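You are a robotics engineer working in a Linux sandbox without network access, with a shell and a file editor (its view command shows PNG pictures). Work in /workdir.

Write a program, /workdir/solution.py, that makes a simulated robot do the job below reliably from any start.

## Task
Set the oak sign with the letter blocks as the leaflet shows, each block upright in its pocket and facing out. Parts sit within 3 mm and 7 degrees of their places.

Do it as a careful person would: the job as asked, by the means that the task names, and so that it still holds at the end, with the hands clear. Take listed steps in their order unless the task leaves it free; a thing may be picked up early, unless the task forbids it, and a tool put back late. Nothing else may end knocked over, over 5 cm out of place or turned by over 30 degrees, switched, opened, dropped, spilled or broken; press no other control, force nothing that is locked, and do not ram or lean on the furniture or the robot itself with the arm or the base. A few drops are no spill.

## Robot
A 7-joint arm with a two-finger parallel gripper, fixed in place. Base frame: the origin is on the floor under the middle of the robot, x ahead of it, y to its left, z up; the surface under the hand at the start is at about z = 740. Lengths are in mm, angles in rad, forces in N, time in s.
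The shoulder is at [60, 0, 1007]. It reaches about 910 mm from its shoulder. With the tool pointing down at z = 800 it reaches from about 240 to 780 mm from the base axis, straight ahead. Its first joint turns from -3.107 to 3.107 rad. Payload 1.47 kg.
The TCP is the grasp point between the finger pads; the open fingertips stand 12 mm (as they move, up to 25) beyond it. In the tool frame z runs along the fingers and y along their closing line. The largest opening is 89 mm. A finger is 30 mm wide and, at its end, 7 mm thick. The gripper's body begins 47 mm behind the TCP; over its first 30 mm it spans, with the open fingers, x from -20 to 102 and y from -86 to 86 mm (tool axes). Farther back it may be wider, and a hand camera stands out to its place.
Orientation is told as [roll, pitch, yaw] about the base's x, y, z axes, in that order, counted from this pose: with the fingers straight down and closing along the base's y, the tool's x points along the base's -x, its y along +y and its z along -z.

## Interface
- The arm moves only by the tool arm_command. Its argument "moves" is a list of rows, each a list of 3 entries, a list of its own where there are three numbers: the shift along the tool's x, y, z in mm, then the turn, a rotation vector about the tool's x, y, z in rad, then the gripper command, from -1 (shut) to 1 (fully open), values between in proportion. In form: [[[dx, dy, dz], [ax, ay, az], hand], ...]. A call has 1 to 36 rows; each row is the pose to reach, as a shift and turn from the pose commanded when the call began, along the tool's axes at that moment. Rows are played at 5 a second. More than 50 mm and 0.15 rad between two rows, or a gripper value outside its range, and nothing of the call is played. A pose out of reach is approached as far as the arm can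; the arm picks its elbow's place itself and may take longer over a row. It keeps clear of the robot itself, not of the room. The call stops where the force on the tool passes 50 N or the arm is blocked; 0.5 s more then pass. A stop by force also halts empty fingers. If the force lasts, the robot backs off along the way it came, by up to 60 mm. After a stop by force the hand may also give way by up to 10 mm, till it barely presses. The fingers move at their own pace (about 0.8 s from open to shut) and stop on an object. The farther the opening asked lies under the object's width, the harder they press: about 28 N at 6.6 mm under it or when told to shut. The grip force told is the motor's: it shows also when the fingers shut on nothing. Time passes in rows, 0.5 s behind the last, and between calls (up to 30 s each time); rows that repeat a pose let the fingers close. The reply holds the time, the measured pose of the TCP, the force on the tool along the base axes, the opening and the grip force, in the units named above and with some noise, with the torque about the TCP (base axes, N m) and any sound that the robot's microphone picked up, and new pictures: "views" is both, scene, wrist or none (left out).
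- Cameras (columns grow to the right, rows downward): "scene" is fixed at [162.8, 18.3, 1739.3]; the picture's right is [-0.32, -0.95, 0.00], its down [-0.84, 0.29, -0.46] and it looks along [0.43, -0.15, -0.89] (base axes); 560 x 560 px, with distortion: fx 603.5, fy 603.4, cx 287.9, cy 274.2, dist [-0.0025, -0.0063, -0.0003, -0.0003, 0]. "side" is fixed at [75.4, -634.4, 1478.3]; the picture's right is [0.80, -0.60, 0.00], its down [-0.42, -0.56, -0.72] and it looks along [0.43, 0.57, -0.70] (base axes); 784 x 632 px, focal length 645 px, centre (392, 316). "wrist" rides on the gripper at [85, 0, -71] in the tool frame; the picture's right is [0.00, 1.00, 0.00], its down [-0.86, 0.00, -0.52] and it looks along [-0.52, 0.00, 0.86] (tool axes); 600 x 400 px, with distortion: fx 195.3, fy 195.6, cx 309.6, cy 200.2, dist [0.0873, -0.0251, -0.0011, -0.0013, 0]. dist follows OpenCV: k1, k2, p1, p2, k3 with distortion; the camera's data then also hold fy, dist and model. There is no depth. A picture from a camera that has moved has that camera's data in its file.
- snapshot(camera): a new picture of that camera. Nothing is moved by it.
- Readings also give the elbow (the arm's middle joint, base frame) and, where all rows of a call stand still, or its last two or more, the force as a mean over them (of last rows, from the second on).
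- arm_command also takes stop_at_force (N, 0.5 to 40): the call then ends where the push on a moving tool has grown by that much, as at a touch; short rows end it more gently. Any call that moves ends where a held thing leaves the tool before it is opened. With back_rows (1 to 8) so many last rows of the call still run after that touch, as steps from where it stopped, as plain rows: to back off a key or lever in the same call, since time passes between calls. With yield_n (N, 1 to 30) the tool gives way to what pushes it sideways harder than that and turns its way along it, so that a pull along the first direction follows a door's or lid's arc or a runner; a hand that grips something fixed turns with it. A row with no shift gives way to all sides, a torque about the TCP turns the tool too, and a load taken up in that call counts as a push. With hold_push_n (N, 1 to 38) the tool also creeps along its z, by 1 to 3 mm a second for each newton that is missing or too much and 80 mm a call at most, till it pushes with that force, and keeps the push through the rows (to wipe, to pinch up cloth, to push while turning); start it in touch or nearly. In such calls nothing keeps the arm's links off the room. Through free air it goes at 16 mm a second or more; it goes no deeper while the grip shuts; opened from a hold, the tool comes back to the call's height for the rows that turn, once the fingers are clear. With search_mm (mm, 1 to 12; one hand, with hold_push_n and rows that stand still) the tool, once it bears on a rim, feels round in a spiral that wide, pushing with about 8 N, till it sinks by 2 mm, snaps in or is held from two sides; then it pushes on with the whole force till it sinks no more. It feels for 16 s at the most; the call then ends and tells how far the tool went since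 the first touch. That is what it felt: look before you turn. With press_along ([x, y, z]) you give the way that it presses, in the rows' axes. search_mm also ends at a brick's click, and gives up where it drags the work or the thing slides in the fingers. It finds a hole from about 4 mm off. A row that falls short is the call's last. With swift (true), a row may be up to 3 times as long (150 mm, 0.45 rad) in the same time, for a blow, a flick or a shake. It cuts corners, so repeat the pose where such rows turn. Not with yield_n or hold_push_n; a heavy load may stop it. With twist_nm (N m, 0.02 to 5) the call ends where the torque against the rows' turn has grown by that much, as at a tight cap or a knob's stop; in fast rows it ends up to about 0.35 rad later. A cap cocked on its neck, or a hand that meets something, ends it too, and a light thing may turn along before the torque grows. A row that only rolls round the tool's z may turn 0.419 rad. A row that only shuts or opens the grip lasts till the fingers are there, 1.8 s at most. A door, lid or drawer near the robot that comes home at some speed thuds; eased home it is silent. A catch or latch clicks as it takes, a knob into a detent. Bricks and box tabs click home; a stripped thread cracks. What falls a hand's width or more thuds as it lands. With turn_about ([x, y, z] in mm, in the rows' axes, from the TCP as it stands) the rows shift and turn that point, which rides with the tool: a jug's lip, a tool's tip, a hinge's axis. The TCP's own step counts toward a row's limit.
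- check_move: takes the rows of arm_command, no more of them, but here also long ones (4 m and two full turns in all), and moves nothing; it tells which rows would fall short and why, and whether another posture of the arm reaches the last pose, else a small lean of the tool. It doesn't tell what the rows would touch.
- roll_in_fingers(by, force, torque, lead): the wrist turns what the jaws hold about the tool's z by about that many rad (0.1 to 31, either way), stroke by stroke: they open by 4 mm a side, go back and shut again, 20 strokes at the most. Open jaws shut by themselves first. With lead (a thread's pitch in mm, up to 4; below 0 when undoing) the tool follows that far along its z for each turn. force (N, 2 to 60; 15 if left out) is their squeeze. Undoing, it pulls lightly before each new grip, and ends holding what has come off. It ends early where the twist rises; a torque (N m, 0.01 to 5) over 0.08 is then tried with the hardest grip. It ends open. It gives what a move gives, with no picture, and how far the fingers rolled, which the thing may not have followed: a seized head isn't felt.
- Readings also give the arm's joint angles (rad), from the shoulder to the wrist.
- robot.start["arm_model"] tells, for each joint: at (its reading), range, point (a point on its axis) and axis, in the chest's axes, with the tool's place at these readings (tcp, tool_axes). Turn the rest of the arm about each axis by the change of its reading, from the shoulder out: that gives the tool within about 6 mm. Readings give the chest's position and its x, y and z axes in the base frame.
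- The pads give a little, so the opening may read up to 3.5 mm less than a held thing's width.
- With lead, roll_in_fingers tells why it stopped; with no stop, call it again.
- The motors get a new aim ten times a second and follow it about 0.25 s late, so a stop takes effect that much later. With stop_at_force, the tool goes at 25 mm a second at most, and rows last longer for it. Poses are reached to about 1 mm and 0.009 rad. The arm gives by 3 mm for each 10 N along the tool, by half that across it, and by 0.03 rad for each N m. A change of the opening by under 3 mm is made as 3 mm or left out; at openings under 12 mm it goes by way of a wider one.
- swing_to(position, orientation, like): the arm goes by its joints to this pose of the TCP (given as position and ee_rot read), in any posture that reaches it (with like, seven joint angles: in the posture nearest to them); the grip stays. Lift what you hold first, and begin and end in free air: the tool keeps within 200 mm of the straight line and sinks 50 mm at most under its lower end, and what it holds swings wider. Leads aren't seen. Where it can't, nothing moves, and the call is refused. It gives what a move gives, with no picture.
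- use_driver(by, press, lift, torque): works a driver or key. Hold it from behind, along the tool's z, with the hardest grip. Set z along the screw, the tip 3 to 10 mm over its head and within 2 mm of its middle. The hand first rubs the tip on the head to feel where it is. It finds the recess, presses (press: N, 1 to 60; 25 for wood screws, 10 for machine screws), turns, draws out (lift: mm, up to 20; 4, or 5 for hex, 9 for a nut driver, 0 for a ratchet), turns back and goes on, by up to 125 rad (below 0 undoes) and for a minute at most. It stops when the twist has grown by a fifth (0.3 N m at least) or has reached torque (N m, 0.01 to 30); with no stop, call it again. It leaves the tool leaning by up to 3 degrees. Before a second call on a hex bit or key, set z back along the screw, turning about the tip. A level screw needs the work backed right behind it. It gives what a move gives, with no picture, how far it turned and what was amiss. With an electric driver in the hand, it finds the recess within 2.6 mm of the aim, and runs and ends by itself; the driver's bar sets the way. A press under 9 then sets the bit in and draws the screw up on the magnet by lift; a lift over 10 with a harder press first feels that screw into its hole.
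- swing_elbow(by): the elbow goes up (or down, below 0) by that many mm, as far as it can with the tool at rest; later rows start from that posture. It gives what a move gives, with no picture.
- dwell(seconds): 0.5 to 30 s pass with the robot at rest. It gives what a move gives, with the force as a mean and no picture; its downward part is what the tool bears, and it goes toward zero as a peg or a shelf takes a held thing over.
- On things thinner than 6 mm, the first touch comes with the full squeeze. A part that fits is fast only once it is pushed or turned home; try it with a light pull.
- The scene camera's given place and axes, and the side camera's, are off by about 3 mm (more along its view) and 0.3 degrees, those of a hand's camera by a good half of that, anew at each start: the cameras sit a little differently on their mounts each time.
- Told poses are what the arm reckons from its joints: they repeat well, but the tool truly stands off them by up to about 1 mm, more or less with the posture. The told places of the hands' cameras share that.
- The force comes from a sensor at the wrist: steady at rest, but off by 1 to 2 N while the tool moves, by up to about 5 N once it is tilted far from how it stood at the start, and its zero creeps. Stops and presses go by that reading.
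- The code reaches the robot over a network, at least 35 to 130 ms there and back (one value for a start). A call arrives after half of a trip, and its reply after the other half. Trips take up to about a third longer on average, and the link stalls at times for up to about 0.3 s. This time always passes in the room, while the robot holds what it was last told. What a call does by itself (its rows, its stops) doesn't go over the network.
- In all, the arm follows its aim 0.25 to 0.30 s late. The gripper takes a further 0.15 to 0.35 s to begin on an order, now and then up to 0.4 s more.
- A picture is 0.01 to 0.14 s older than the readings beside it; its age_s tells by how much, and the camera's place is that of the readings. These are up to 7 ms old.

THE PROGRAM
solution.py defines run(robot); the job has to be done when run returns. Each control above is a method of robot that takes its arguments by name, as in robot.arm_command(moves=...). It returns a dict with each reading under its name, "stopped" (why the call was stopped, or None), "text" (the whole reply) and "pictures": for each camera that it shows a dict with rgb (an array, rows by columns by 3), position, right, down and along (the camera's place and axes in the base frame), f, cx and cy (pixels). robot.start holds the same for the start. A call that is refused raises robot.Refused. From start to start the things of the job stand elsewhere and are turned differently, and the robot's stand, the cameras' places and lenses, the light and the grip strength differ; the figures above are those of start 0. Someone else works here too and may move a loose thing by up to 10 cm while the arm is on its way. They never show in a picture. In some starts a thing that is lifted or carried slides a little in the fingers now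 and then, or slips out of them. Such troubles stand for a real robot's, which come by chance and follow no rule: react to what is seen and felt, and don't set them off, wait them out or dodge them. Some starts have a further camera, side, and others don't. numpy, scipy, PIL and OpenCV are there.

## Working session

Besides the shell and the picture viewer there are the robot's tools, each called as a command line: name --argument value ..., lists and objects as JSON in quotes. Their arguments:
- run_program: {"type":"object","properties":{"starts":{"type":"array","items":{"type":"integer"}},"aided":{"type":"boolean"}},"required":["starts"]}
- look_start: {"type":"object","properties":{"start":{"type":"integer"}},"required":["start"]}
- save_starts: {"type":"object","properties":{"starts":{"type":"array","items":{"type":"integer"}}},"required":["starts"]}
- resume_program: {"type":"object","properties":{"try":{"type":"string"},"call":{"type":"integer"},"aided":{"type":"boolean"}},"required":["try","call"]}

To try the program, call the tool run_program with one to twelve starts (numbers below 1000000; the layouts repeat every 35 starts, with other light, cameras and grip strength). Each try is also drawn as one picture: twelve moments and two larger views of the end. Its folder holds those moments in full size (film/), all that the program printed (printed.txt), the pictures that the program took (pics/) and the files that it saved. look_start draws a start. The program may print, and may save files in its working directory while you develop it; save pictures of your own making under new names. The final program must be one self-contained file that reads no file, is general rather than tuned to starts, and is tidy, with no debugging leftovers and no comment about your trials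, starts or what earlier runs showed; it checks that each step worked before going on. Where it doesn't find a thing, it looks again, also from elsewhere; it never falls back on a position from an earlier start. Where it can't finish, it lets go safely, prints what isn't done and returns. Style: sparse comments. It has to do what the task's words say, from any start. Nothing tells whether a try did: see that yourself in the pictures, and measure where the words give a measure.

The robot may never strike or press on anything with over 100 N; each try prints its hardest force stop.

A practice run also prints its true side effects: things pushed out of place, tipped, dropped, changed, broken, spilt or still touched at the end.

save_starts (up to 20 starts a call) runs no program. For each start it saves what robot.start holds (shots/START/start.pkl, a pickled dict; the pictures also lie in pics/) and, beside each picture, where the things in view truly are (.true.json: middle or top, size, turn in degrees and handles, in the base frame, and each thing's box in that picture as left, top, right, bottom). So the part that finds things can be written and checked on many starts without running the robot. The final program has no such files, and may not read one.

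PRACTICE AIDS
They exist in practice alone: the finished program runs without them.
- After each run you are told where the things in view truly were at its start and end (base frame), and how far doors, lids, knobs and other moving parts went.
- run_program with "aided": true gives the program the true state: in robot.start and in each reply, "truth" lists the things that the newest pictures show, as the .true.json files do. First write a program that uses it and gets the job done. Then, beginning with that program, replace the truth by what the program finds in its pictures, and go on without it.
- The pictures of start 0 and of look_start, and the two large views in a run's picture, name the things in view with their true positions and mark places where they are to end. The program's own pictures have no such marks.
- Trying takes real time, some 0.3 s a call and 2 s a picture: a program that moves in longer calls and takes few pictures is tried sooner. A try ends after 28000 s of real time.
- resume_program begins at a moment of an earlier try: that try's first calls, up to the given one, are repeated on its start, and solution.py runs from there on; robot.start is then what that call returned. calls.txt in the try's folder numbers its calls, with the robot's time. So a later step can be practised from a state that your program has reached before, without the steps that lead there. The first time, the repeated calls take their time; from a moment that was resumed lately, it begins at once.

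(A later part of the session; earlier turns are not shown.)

run_program --starts '[7034,7011,7020,7017,7024,7002,7019,7000,7007,7009,7014,7031]'

```text
start 7034: the program ran to its end; ended at 787 s after 433 calls; force stops 0; side effects: none; picture: runs/023_start7034/film.png
truly, at the start (base frame, mm): oak sign base middle [519.0, 30.0, 777.0], turned -4.0 degrees; letter block middle [525.0, -326.0, 763.0], turned 3.0 degrees; letter block middle [722.0, 56.0, 763.0], turned -9.0 degrees; letter block middle [571.0, 190.0, 763.0], turned 123.0 degrees; letter block middle [603.0, -345.0, 763.0], turned 140.0 degrees; letter block middle [716.0, 336.0, 763.0], turned -104.0 degrees; letter block middle [614.0, -132.0, 763.0], turned -94.0 degrees; letter block middle [436.0, 157.0, 763.0], turned -60.0 degrees; letter block middle [426.0, -139.0, 763.0], turned 125.0 degrees; letter block middle [658.0, 304.0, 763.0], turned -171.0 degrees; letter block middle [724.0, -4.0, 763.0], turned -16.0 degrees; letter block middle [813.0, -280.0, 763.0], turned -103.0 degrees
truly, at the end (base frame, mm): oak sign base middle [519.0, 30.0, 777.0], turned -4.0 degrees; letter block middle [424.0, 72.0, 827.0], turned -4.0 degrees; letter block middle [463.0, 70.0, 827.0], turned -4.0 degrees; letter block middle [540.0, 65.0, 827.0], turned -4.0 degrees; letter block middle [502.0, 68.0, 827.0], turned -4.0 degrees; letter block middle [579.0, 62.0, 827.0], turned -3.0 degrees; letter block middle [618.0, 59.0, 827.0], turned -4.0 degrees; letter block middle [438.0, 1.0, 783.0], turned -4.0 degrees; letter block middle [478.0, -2.0, 783.0], turned -4.0 degrees; letter block middle [517.0, -4.0, 783.0], turned -4.0 degrees; letter block middle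 [555.0, -7.0, 783.0], turned -4.0 degrees; letter block middle [594.0, -9.0, 783.0], turned -4.0 degrees

start 7011: the program ran to its end; ended at 891 s after 503 calls; force stops 0; side effects: none; picture: runs/023_start7011/film.png
truly, at the start (base frame, mm): oak sign base middle [426.0, 167.0, 777.0], turned -167.0 degrees; letter block middle [603.0, -96.0, 763.0], turned -87.0 degrees; letter block middle [579.0, 362.0, 763.0], turned -47.0 degrees; letter block middle [539.0, 463.0, 763.0], turned -80.0 degrees; letter block middle [587.0, -47.0, 763.0], turned -153.0 degrees; letter block middle [524.0, 579.0, 763.0], turned 52.0 degrees; letter block middle [670.0, -156.0, 763.0], turned -127.0 degrees; letter block middle [684.0, 443.0, 763.0], turned 125.0 degrees; letter block middle [454.0, -232.0, 763.0], turned 69.0 degrees; letter block middle [532.0, -29.0, 763.0], turned -60.0 degrees; letter block middle [476.0, -106.0, 763.0], turned 155.0 degrees; letter block middle [810.0, -118.0, 763.0], turned -21.0 degrees
truly, at the end (base frame, mm): oak sign base middle [426.0, 167.0, 777.0], turned -167.0 degrees; letter block middle [529.0, 153.0, 827.0], turned -167.0 degrees; letter block middle [491.0, 144.0, 827.0], turned -167.0 degrees; letter block middle [453.0, 136.0, 827.0], turned -167.0 degrees; letter block middle [415.0, 127.0, 827.0], turned -167.0 degrees; letter block middle [376.0, 119.0, 827.0], turned -168.0 degrees; letter block middle [339.0, 110.0, 827.0], turned -168.0 degrees; letter block middle [495.0, 217.0, 783.0], turned -167.0 degrees; letter block middle [456.0, 208.0, 783.0], turned -167.0 degrees; letter block middle [418.0, 200.0, 783.0], turned -167.0 degrees; letter block middle [381.0, 191.0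, 783.0], turned -167.0 degrees; letter block middle [343.0, 183.0, 783.0], turned -167.0 degrees
Looking again: no free way

start 7020: the program ran to its end; ended at 1034 s after 609 calls; force stops 0; side effects: none; picture: runs/023_start7020/film.png
truly, at the start (base frame, mm): oak sign base middle [587.0, 10.0, 777.0], turned 18.0 degrees; letter block middle [704.0, -221.0, 763.0], turned 20.0 degrees; letter block middle [597.0, 462.0, 763.0], turned -79.0 degrees; letter block middle [711.0, 175.0, 763.0], turned 38.0 degrees; letter block middle [644.0, -322.0, 763.0], turned 62.0 degrees; letter block middle [830.0, 305.0, 763.0], turned 83.0 degrees; letter block middle [739.0, -120.0, 763.0], turned -77.0 degrees; letter block middle [771.0, 102.0, 763.0], turned -21.0 degrees; letter block middle [645.0, -420.0, 763.0], turned 54.0 degrees; letter block middle [662.0, 307.0, 763.0], turned -158.0 degrees; letter block middle [596.0, -172.0, 763.0], turned -119.0 degrees; letter block middle [836.0, -290.0, 763.0], turned 140.0 degrees
truly, at the end (base frame, mm): oak sign base middle [587.0, 10.0, 777.0], turned 18.0 degrees; letter block middle [483.0, 14.0, 827.0], turned 18.0 degrees; letter block middle [520.0, 27.0, 827.0], turned 18.0 degrees; letter block middle [557.0, 39.0, 827.0], turned 18.0 degrees; letter block middle [594.0, 50.0, 827.0], turned 18.0 degrees; letter block middle [631.0, 62.0, 827.0], turned 18.0 degrees; letter block middle [669.0, 75.0, 827.0], turned 18.0 degrees; letter block middle [523.0, -46.0, 783.0], turned 18.0 degrees; letter block middle [560.0, -34.0, 783.0], turned 18.0 degrees; letter block middle [597.0, -22.0, 783.0], turned 19.0 degrees; letter block middle [634.0, -10.0, 783.0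], turned 18.0 degrees; letter block middle [672.0, 2.0, 783.0], turned 18.0 degrees
Looking again: a block slipped out of the fingers
Looking again: a block slipped out of the fingers

start 7017: the program ran to its end; ended at 755 s after 454 calls; force stops 0; side effects: none; picture: runs/023_start7017/film.png
truly, at the start (base frame, mm): oak sign base middle [646.0, 11.0, 777.0], turned -91.0 degrees; letter block middle [508.0, -133.0, 763.0], turned 38.0 degrees; letter block middle [430.0, 75.0, 763.0], turned 23.0 degrees; letter block middle [317.0, 287.0, 763.0], turned 48.0 degrees; letter block middle [442.0, -157.0, 763.0], turned -35.0 degrees; letter block middle [540.0, 416.0, 763.0], turned -142.0 degrees; letter block middle [543.0, -266.0, 763.0], turned -114.0 degrees; letter block middle [481.0, 340.0, 763.0], turned 71.0 degrees; letter block middle [783.0, -284.0, 763.0], turned -134.0 degrees; letter block middle [567.0, 372.0, 763.0], turned 177.0 degrees; letter block middle [542.0, 13.0, 763.0], turned 57.0 degrees; letter block middle [673.0, -192.0, 763.0], turned 113.0 degrees
truly, at the end (base frame, mm): oak sign base middle [645.0, 11.0, 777.0], turned -91.0 degrees; letter block middle [683.0, 108.0, 827.0], turned -91.0 degrees; letter block middle [683.0, 69.0, 827.0], turned -91.0 degrees; letter block middle [681.0, 30.0, 827.0], turned -91.0 degrees; letter block middle [681.0, -9.0, 827.0], turned -91.0 degrees; letter block middle [680.0, -48.0, 827.0], turned -91.0 degrees; letter block middle [680.0, -87.0, 827.0], turned -91.0 degrees; letter block middle [613.0, 89.0, 783.0], turned -91.0 degrees; letter block middle [612.0, 50.0, 783.0], turned -91.0 degrees; letter block middle [611.0, 11.0, 783.0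], turned -91.0 degrees; letter block middle [611.0, -28.0, 783.0], turned -91.0 degrees; letter block middle [610.0, -67.0, 783.0], turned -91.0 degrees
Looking again: the sign or the leaflet was not found

start 7024: the program ran to its end; ended at 912 s after 529 calls; force stops 0; side effects: none; picture: runs/023_start7024/film.png
truly, at the start (base frame, mm): oak sign base middle [567.0, 63.0, 777.0], turned 98.0 degrees; letter block middle [683.0, 20.0, 763.0], turned 113.0 degrees; letter block middle [486.0, 271.0, 763.0], turned -131.0 degrees; letter block middle [455.0, 496.0, 763.0], turned 179.0 degrees; letter block middle [428.0, 110.0, 763.0], turned -51.0 degrees; letter block middle [639.0, 382.0, 763.0], turned -122.0 degrees; letter block middle [403.0, -15.0, 763.0], turned -144.0 degrees; letter block middle [566.0, 469.0, 763.0], turned -170.0 degrees; letter block middle [565.0, -280.0, 763.0], turned 11.0 degrees; letter block middle [728.0, 134.0, 763.0], turned -153.0 degrees; letter block middle [694.0, -75.0, 763.0], turned 55.0 degrees; letter block middle [482.0, -125.0, 763.0], turned -82.0 degrees
truly, at the end (base frame, mm): oak sign base middle [567.0, 63.0, 777.0], turned 98.0 degrees; letter block middle [546.0, -39.0, 827.0], turned 98.0 degrees; letter block middle [540.0, 0.0, 827.0], turned 98.0 degrees; letter block middle [534.0, 38.0, 827.0], turned 98.0 degrees; letter block middle [529.0, 77.0, 827.0], turned 98.0 degrees; letter block middle [523.0, 116.0, 827.0], turned 98.0 degrees; letter block middle [517.0, 154.0, 827.0], turned 98.0 degrees; letter block middle [612.0, -10.0, 783.0], turned 98.0 degrees; letter block middle [606.0, 29.0, 783.0], turned 98.0 degrees; letter block middle [600.0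, 67.0, 783.0], turned 98.0 degrees; letter block middle [595.0, 106.0, 783.0], turned 98.0 degrees; letter block middle [589.0, 145.0, 783.0], turned 98.0 degrees
Looking again: a block slipped out of the fingers
Looking again: a block slipped out of the fingers

start 7002: the program ran to its end; ended at 744 s after 397 calls; force stops 0; side effects: none; picture: runs/023_start7002/film.png
truly, at the start (base frame, mm): oak sign base middle [447.0, 100.0, 777.0], turned -105.0 degrees; letter block middle [610.0, 44.0, 763.0], turned -162.0 degrees; letter block middle [683.0, 27.0, 763.0], turned -84.0 degrees; letter block middle [551.0, 449.0, 763.0], turned -107.0 degrees; letter block middle [667.0, -117.0, 763.0], turned 2.0 degrees; letter block middle [623.0, 436.0, 763.0], turned -69.0 degrees; letter block middle [559.0, -346.0, 763.0], turned 9.0 degrees; letter block middle [595.0, 300.0, 763.0], turned -113.0 degrees; letter block middle [575.0, -291.0, 763.0], turned 93.0 degrees; letter block middle [489.0, 338.0, 763.0], turned 160.0 degrees; letter block middle [515.0, -236.0, 763.0], turned -24.0 degrees; letter block middle [658.0, -243.0, 763.0], turned -9.0 degrees
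truly, at the end (base frame, mm): oak sign base middle [445.0, 100.0, 777.0], turned -104.0 degrees; letter block middle [504.0, 186.0, 827.0], turned -104.0 degrees; letter block middle [494.0, 148.0, 827.0], turned -104.0 degrees; letter block middle [485.0, 110.0, 827.0], turned -104.0 degrees; letter block middle [476.0, 72.0, 827.0], turned -104.0 degrees; letter block middle [466.0, 35.0, 827.0], turned -104.0 degrees; letter block middle [456.0, -4.0, 827.0], turned -104.0 degrees; letter block middle [431.0, 184.0, 783.0], turned -103.0 degrees; letter block middle [422.0, 146.0, 783.0], turned -104.0 degrees; letter block middle [412.0, 109.0, 783.0], turned -104.0 degrees; letter block middle [403.0, 71.0, 783.0], turned -104.0 degrees; letter block middle [393.0, 33.0, 783.0], turned -104.0 degrees

start 7019: the program ran to its end; ended at 1105 s after 650 calls; force stops 0; side effects: none; picture: runs/023_start7019/film.png
truly, at the start (base frame, mm): oak sign base middle [457.0, 151.0, 777.0], turned 5.0 degrees; letter block middle [716.0, -77.0, 763.0], turned 179.0 degrees; letter block middle [512.0, 467.0, 763.0], turned -138.0 degrees; letter block middle [427.0, 312.0, 763.0], turned 20.0 degrees; letter block middle [580.0, -108.0, 763.0], turned -70.0 degrees; letter block middle [517.0, 617.0, 763.0], turned 44.0 degrees; letter block middle [487.0, -192.0, 763.0], turned 172.0 degrees; letter block middle [662.0, 321.0, 763.0], turned -111.0 degrees; letter block middle [647.0, 244.0, 763.0], turned 8.0 degrees; letter block middle [688.0, 164.0, 763.0], turned -21.0 degrees; letter block middle [726.0, 66.0, 763.0], turned 51.0 degrees; letter block middle [640.0, -134.0, 763.0], turned 94.0 degrees
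truly, at the end (base frame, mm): oak sign base middle [457.0, 150.0, 777.0], turned 4.0 degrees; letter block middle [356.0, 178.0, 827.0], turned 4.0 degrees; letter block middle [395.0, 181.0, 827.0], turned 4.0 degrees; letter block middle [434.0, 184.0, 827.0], turned 4.0 degrees; letter block middle [473.0, 187.0, 827.0], turned 4.0 degrees; letter block middle [512.0, 190.0, 827.0], turned 4.0 degrees; letter block middle [505.0, 340.0, 757.0], turned -97.0 degrees; letter block middle [382.0, 110.0, 783.0], turned 4.0 degrees; letter block middle [420.0, 112.0, 783.0], turned 5.0 degrees; letter block middle [459.0, 116.0, 783.0], turned 3.0 degrees; letter block middle [498.0, 119.0, 783.0], turned 4.0 degrees; letter block middle [537.0, 122.0, 783.0], turned 4.0 degrees
Looking again: a block would not go into its pocket
Looking again: a block slipped out of the fingers
Not done: pocket 6 from the left in the back row lacks its block.

start 7000: the program ran to its end; ended at 727 s after 396 calls; force stops 0; side effects: none; picture: runs/023_start7000/film.png
truly, at the start (base frame, mm): oak sign base middle [593.0, -76.0, 777.0], turned -89.0 degrees; letter block middle [390.0, -445.0, 763.0], turned -59.0 degrees; letter block middle [578.0, 237.0, 763.0], turned 130.0 degrees; letter block middle [446.0, 20.0, 763.0], turned 116.0 degrees; letter block middle [578.0, -313.0, 763.0], turned 131.0 degrees; letter block middle [644.0, 235.0, 763.0], turned -131.0 degrees; letter block middle [691.0, -154.0, 763.0], turned 3.0 degrees; letter block middle [608.0, 108.0, 763.0], turned -16.0 degrees; letter block middle [543.0, -252.0, 763.0], turned 28.0 degrees; letter block middle [473.0, -55.0, 763.0], turned 100.0 degrees; letter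 block middle [492.0, -332.0, 763.0], turned 108.0 degrees; letter block middle [617.0, -259.0, 763.0], turned -48.0 degrees
truly, at the end (base frame, mm): oak sign base middle [590.0, -76.0, 777.0], turned -88.0 degrees; letter block middle [622.0, 23.0, 827.0], turned -88.0 degrees; letter block middle [623.0, -16.0, 827.0], turned -87.0 degrees; letter block middle [625.0, -56.0, 827.0], turned -88.0 degrees; letter block middle [627.0, -94.0, 827.0], turned -88.0 degrees; letter block middle [629.0, -133.0, 827.0], turned -88.0 degrees; letter block middle [630.0, -172.0, 827.0], turned -88.0 degrees; letter block middle [553.0, 1.0, 783.0], turned -87.0 degrees; letter block middle [555.0, -39.0, 783.0], turned -88.0 degrees; letter block middle [556.0, -78.0, 783.0], turned -88.0 degrees; letter block middle [558.0, -116.0, 783.0], turned -87.0 degrees; letter block middle [560.0, -155.0, 783.0], turned -88.0 degrees

start 7007: the program ran to its end; ended at 785 s after 421 calls; force stops 0; side effects: none; picture: runs/023_start7007/film.png
truly, at the start (base frame, mm): oak sign base middle [531.0, 96.0, 777.0], turned -162.0 degrees; letter block middle [808.0, -250.0, 763.0], turned 114.0 degrees; letter block middle [810.0, 126.0, 763.0], turned -23.0 degrees; letter block middle [729.0, 113.0, 763.0], turned 175.0 degrees; letter block middle [612.0, -390.0, 763.0], turned 10.0 degrees; letter block middle [643.0, -61.0, 763.0], turned 168.0 degrees; letter block middle [445.0, -297.0, 763.0], turned 124.0 degrees; letter block middle [651.0, 302.0, 763.0], turned -70.0 degrees; letter block middle [497.0, -111.0, 763.0], turned 41.0 degrees; letter block middle [726.0, -50.0, 763.0], turned 30.0 degrees; letter block middle [755.0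, -270.0, 763.0], turned 144.0 degrees; letter block middle [748.0, 8.0, 763.0], turned 35.0 degrees
truly, at the end (base frame, mm): oak sign base middle [531.0, 95.0, 777.0], turned -163.0 degrees; letter block middle [635.0, 89.0, 827.0], turned -163.0 degrees; letter block middle [598.0, 77.0, 827.0], turned -163.0 degrees; letter block middle [561.0, 66.0, 827.0], turned -163.0 degrees; letter block middle [523.0, 55.0, 827.0], turned -163.0 degrees; letter block middle [486.0, 43.0, 827.0], turned -163.0 degrees; letter block middle [448.0, 32.0, 827.0], turned -163.0 degrees; letter block middle [596.0, 150.0, 783.0], turned -163.0 degrees; letter block middle [559.0, 139.0, 783.0], turned -163.0 degrees; letter block middle [521.0, 127.0, 783.0], turned -163.0 degrees; letter block middle [484.0, 116.0, 783.0], turned -162.0 degrees; letter block middle [446.0, 105.0, 783.0], turned -163.0 degrees

start 7009: the program ran to its end; ended at 784 s after 453 calls; force stops 0; side effects: none; picture: runs/023_start7009/film.png
truly, at the start (base frame, mm): oak sign base middle [387.0, -443.0, 777.0], turned 142.0 degrees; letter block middle [279.0, -536.0, 763.0], turned 149.0 degrees; letter block middle [605.0, -447.0, 763.0], turned 176.0 degrees; letter block middle [545.0, -425.0, 763.0], turned -13.0 degrees; letter block middle [296.0, -651.0, 763.0], turned 48.0 degrees; letter block middle [680.0, -78.0, 763.0], turned 114.0 degrees; letter block middle [196.0, -638.0, 763.0], turned 56.0 degrees; letter block middle [669.0, -310.0, 763.0], turned -55.0 degrees; letter block middle [182.0, -699.0, 763.0], turned 12.0 degrees; letter block middle [651.0, -200.0, 763.0], turned 81.0 degrees; letter block middle [175.0, -522.0, 763.0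], turned 172.0 degrees; letter block middle [394.0, -699.0, 763.0], turned -67.0 degrees; leaflet middle [729.0, -558.0, 873.0], turned -135.0 degrees
truly, at the end (base frame, mm): oak sign base middle [387.0, -443.0, 777.0], turned 142.0 degrees; letter block middle [443.0, -531.0, 827.0], turned 142.0 degrees; letter block middle [411.0, -507.0, 827.0], turned 142.0 degrees; letter block middle [381.0, -484.0, 827.0], turned 142.0 degrees; letter block middle [350.0, -460.0, 827.0], turned 142.0 degrees; letter block middle [319.0, -436.0, 827.0], turned 142.0 degrees; letter block middle [288.0, -412.0, 827.0], turned 142.0 degrees; letter block middle [470.0, -464.0, 783.0], turned 142.0 degrees; letter block middle [438.0, -440.0, 783.0], turned 143.0 degrees; letter block middle [408.0, -416.0, 783.0], turned 142.0 degrees; letter block middle [376.0, -392.0, 783.0], turned 143.0 degrees; letter block middle [346.0, -368.0, 783.0], turned 143.0 degrees

start 7014: the program ran to its end; ended at 858 s after 478 calls; force stops 0; side effects: none; picture: runs/023_start7014/film.png
truly, at the start (base frame, mm): oak sign base middle [572.0, 3.0, 777.0], turned -4.0 degrees; letter block middle [538.0, -185.0, 763.0], turned -13.0 degrees; letter block middle [344.0, 299.0, 763.0], turned 156.0 degrees; letter block middle [541.0, 165.0, 763.0], turned 96.0 degrees; letter block middle [638.0, -252.0, 763.0], turned -103.0 degrees; letter block middle [449.0, 287.0, 763.0], turned -23.0 degrees; letter block middle [511.0, -345.0, 763.0], turned 67.0 degrees; letter block middle [701.0, 297.0, 763.0], turned 128.0 degrees; letter block middle [626.0, -138.0, 763.0], turned 169.0 degrees; letter block middle [598.0, 277.0, 763.0], turned -146.0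 degrees; letter block middle [580.0, -227.0, 763.0], turned 164.0 degrees; letter block middle [596.0, -370.0, 763.0], turned -63.0 degrees
truly, at the end (base frame, mm): oak sign base middle [571.0, 2.0, 777.0], turned -5.0 degrees; letter block middle [478.0, 46.0, 827.0], turned -5.0 degrees; letter block middle [516.0, 43.0, 827.0], turned -5.0 degrees; letter block middle [594.0, 37.0, 827.0], turned -4.0 degrees; letter block middle [555.0, 40.0, 827.0], turned -5.0 degrees; letter block middle [632.0, 33.0, 827.0], turned -4.0 degrees; letter block middle [671.0, 30.0, 827.0], turned -4.0 degrees; letter block middle [491.0, -25.0, 783.0], turned -5.0 degrees; letter block middle [530.0, -28.0, 783.0], turned -5.0 degrees; letter block middle [569.0, -31.0, 783.0], turned -5.0 degrees; letter block middle [607.0, -34.0, 783.0], turned -5.0 degrees; letter block middle [647.0, -38.0, 783.0], turned -5.0 degrees

start 7031: the program ran to its end; ended at 1337 s after 757 calls; force stops 0; side effects: none; picture: runs/023_start7031/film.png
truly, at the start (base frame, mm): oak sign base middle [548.0, 107.0, 777.0], turned -1.0 degrees; letter block middle [673.0, 214.0, 763.0], turned 24.0 degrees; letter block middle [773.0, 346.0, 763.0], turned 99.0 degrees; letter block middle [490.0, 231.0, 763.0], turned -43.0 degrees; letter block middle [613.0, -182.0, 763.0], turned -122.0 degrees; letter block middle [560.0, 299.0, 763.0], turned 104.0 degrees; letter block middle [666.0, -157.0, 763.0], turned 125.0 degrees; letter block middle [540.0, 410.0, 763.0], turned 177.0 degrees; letter block middle [533.0, -16.0, 763.0], turned 3.0 degrees; letter block middle [687.0, 328.0, 763.0], turned 103.0 degrees; letter block middle [748.0, 80.0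, 763.0], turned -52.0 degrees; letter block middle [879.0, -166.0, 763.0], turned 165.0 degrees
truly, at the end (base frame, mm): oak sign base middle [548.0, 107.0, 777.0], turned 0.0 degrees; letter block middle [450.0, 144.0, 827.0], turned -1.0 degrees; letter block middle [489.0, 144.0, 827.0], turned 0.0 degrees; letter block middle [528.0, 144.0, 827.0], turned 0.0 degrees; letter block middle [567.0, 143.0, 827.0], turned 0.0 degrees; letter block middle [607.0, 143.0, 827.0], turned 0.0 degrees; letter block middle [646.0, 143.0, 827.0], turned -1.0 degrees; letter block middle [469.0, 74.0, 783.0], turned 0.0 degrees; letter block middle [508.0, 73.0, 783.0], turned 0.0 degrees; letter block middle [548.0, 73.0, 783.0], turned 0.0 degrees; letter block middle [587.0, 73.0, 783.0], turned -1.0 degrees; letter block middle [626.0, 73.0, 783.0], turned 0.0 degrees
Looking again: a block slipped out of the fingers
Looking again: a block slipped out of the fingers
Looking again: a block would not go into its pocket
Looking again: a block would not go into its pocket
Looking again: a block slipped out of the fingers
```

```bash
cd /workdir && ls runs/023_start7019 runs/023_start7019/pics | head -150; cat runs/023_start7019/printed.txt; tail -80 runs/023_start7019/calls.txt | cut -c1-200
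```

```text
runs/023_start7019:
calls.txt
film
film.png
pics
printed.txt
solution.py

runs/023_start7019/pics:
000_scene.json
000_scene.png
000_side.json
000_side.png
000_wrist.json
000_wrist.png
005_wrist.json
005_wrist.png
007_wrist.json
007_wrist.png
009_wrist.json
009_wrist.png
012_wrist.json
012_wrist.png
014_wrist.json
014_wrist.png
016_wrist.json
016_wrist.png
019_wrist.json
019_wrist.png
025_wrist.json
025_wrist.png
031_wrist.json
031_wrist.png
037_wrist.json
037_wrist.png
044_wrist.json
044_wrist.png
050_wrist.json
050_wrist.png
062_wrist.json
062_wrist.png
071_wrist.json
071_wrist.png
077_wrist.json
077_wrist.png
083_wrist.json
083_wrist.png
090_wrist.json
090_wrist.png
099_wrist.json
099_wrist.png
107_wrist.json
107_wrist.png
116_wrist.json
116_wrist.png
124_wrist.json
124_wrist.png
131_wrist.json
131_wrist.png
139_wrist.json
139_wrist.png
148_wrist.json
148_wrist.png
155_wrist.json
155_wrist.png
160_wrist.json
160_wrist.png
166_wrist.json
166_wrist.png
172_wrist.json
172_wrist.png
180_wrist.json
180_wrist.png
187_wrist.json
187_wrist.png
189_wrist.json
189_wrist.png
198_wrist.json
198_wrist.png
203_wrist.json
203_wrist.png
209_wrist.json
209_wrist.png
211_wrist.json
211_wrist.png
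218_wrist.json
218_wrist.png
225_wrist.json
225_wrist.png
230_wrist.json
230_wrist.png
233_wrist.json
233_wrist.png
240_wrist.json
240_wrist.png
247_wrist.json
247_wrist.png
252_wrist.json
252_wrist.png
254_wrist.json
254_wrist.png
261_wrist.json
261_wrist.png
267_wrist.json
267_wrist.png
272_wrist.json
272_wrist.png
274_wrist.json
274_wrist.png
282_wrist.json
282_wrist.png
287_wrist.json
287_wrist.png
292_wrist.json
292_wrist.png
294_wrist.json
294_wrist.png
304_wrist.json
304_wrist.png
309_wrist.json
309_wrist.png
316_wrist.json
316_wrist.png
318_wrist.json
318_wrist.png
326_wrist.json
326_wrist.png
332_wrist.json
332_wrist.png
338_wrist.json
338_wrist.png
340_wrist.json
340_wrist.png
347_wrist.json
347_wrist.png
354_wrist.json
354_wrist.png
359_wrist.json
359_wrist.png
361_wrist.json
361_wrist.png
368_wrist.json
368_wrist.png
377_wrist.json
377_wrist.png
381_wrist.json
381_wrist.png
387_wrist.json
387_wrist.png
392_wrist.json
Looking again: a block would not go into its pocket
Looking again: a block slipped out of the fingers
Not done: pocket 6 from the left in the back row lacks its block.
571 1009.4 s arm_command
572 1010.2 s swing_to
573 1011.8 s arm_command
574 1011.8 s snapshot
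575 1015.6 s arm_command
576 1016.8 s arm_command
577 1018.3 s arm_command
578 1018.4 s snapshot
579 1020.6 s arm_command
580 1021.4 s arm_command
581 1022.2 s swing_to
582 1023.6 s arm_command
583 1023.6 s snapshot
584 1026.5 s arm_command
585 1026.5 s snapshot
586 1027.9 s arm_command
587 1029.3 s arm_command
588 1030.8 s arm_command
589 1031.5 s arm_command
590 1032.3 s swing_to
591 1033.9 s arm_command
592 1034.0 s snapshot
593 1037.7 s arm_command
594 1038.9 s arm_command
595 1040.5 s arm_command
596 1040.6 s snapshot
597 1042.9 s arm_command
598 1043.7 s arm_command
599 1044.5 s swing_to
600 1045.8 s arm_command
601 1045.9 s snapshot
602 1048.7 s arm_command
603 1048.8 s snapshot
604 1050.3 s arm_command
605 1051.7 s arm_command
606 1053.1 s arm_command
607 1053.9 s arm_command
608 1054.7 s swing_to
609 1056.3 s arm_command
610 1056.3 s snapshot
611 1060.1 s arm_command
612 1061.2 s arm_command
613 1062.8 s arm_command
614 1062.9 s snapshot
615 1064.3 s arm_command
616 1065.3 s arm_command
617 1068.5 s arm_command
618 1069.3 s swing_to
619 1070.3 s arm_command
620 1070.4 s snapshot
621 1071.2 s arm_command
622 1074.0 s arm_command
623 1074.8 s swing_to
624 1075.8 s arm_command
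625 1075.9 s snapshot
626 1076.7 s arm_command
627 1079.7 s arm_command
628 1080.5 s swing_to
629 1081.5 s arm_command
630 1081.6 s snapshot
631 1082.4 s arm_command
632 1085.2 s arm_command
633 1086.0 s swing_to
634 1087.2 s arm_command
635 1087.2 s snapshot
636 1088.1 s arm_command
637 1090.8 s arm_command
638 1091.8 s swing_to
639 1092.7 s arm_command
640 1092.8 s snapshot
641 1093.6 s arm_command
642 1097.2 s arm_command
643 1098.9 s swing_to
644 1099.8 s arm_command
645 1099.9 s snapshot
646 1100.7 s arm_command
647 1103.5 s arm_command
648 1104.3 s swing_to
649 1105.3 s arm_command
650 1105.4 s snapshot
```

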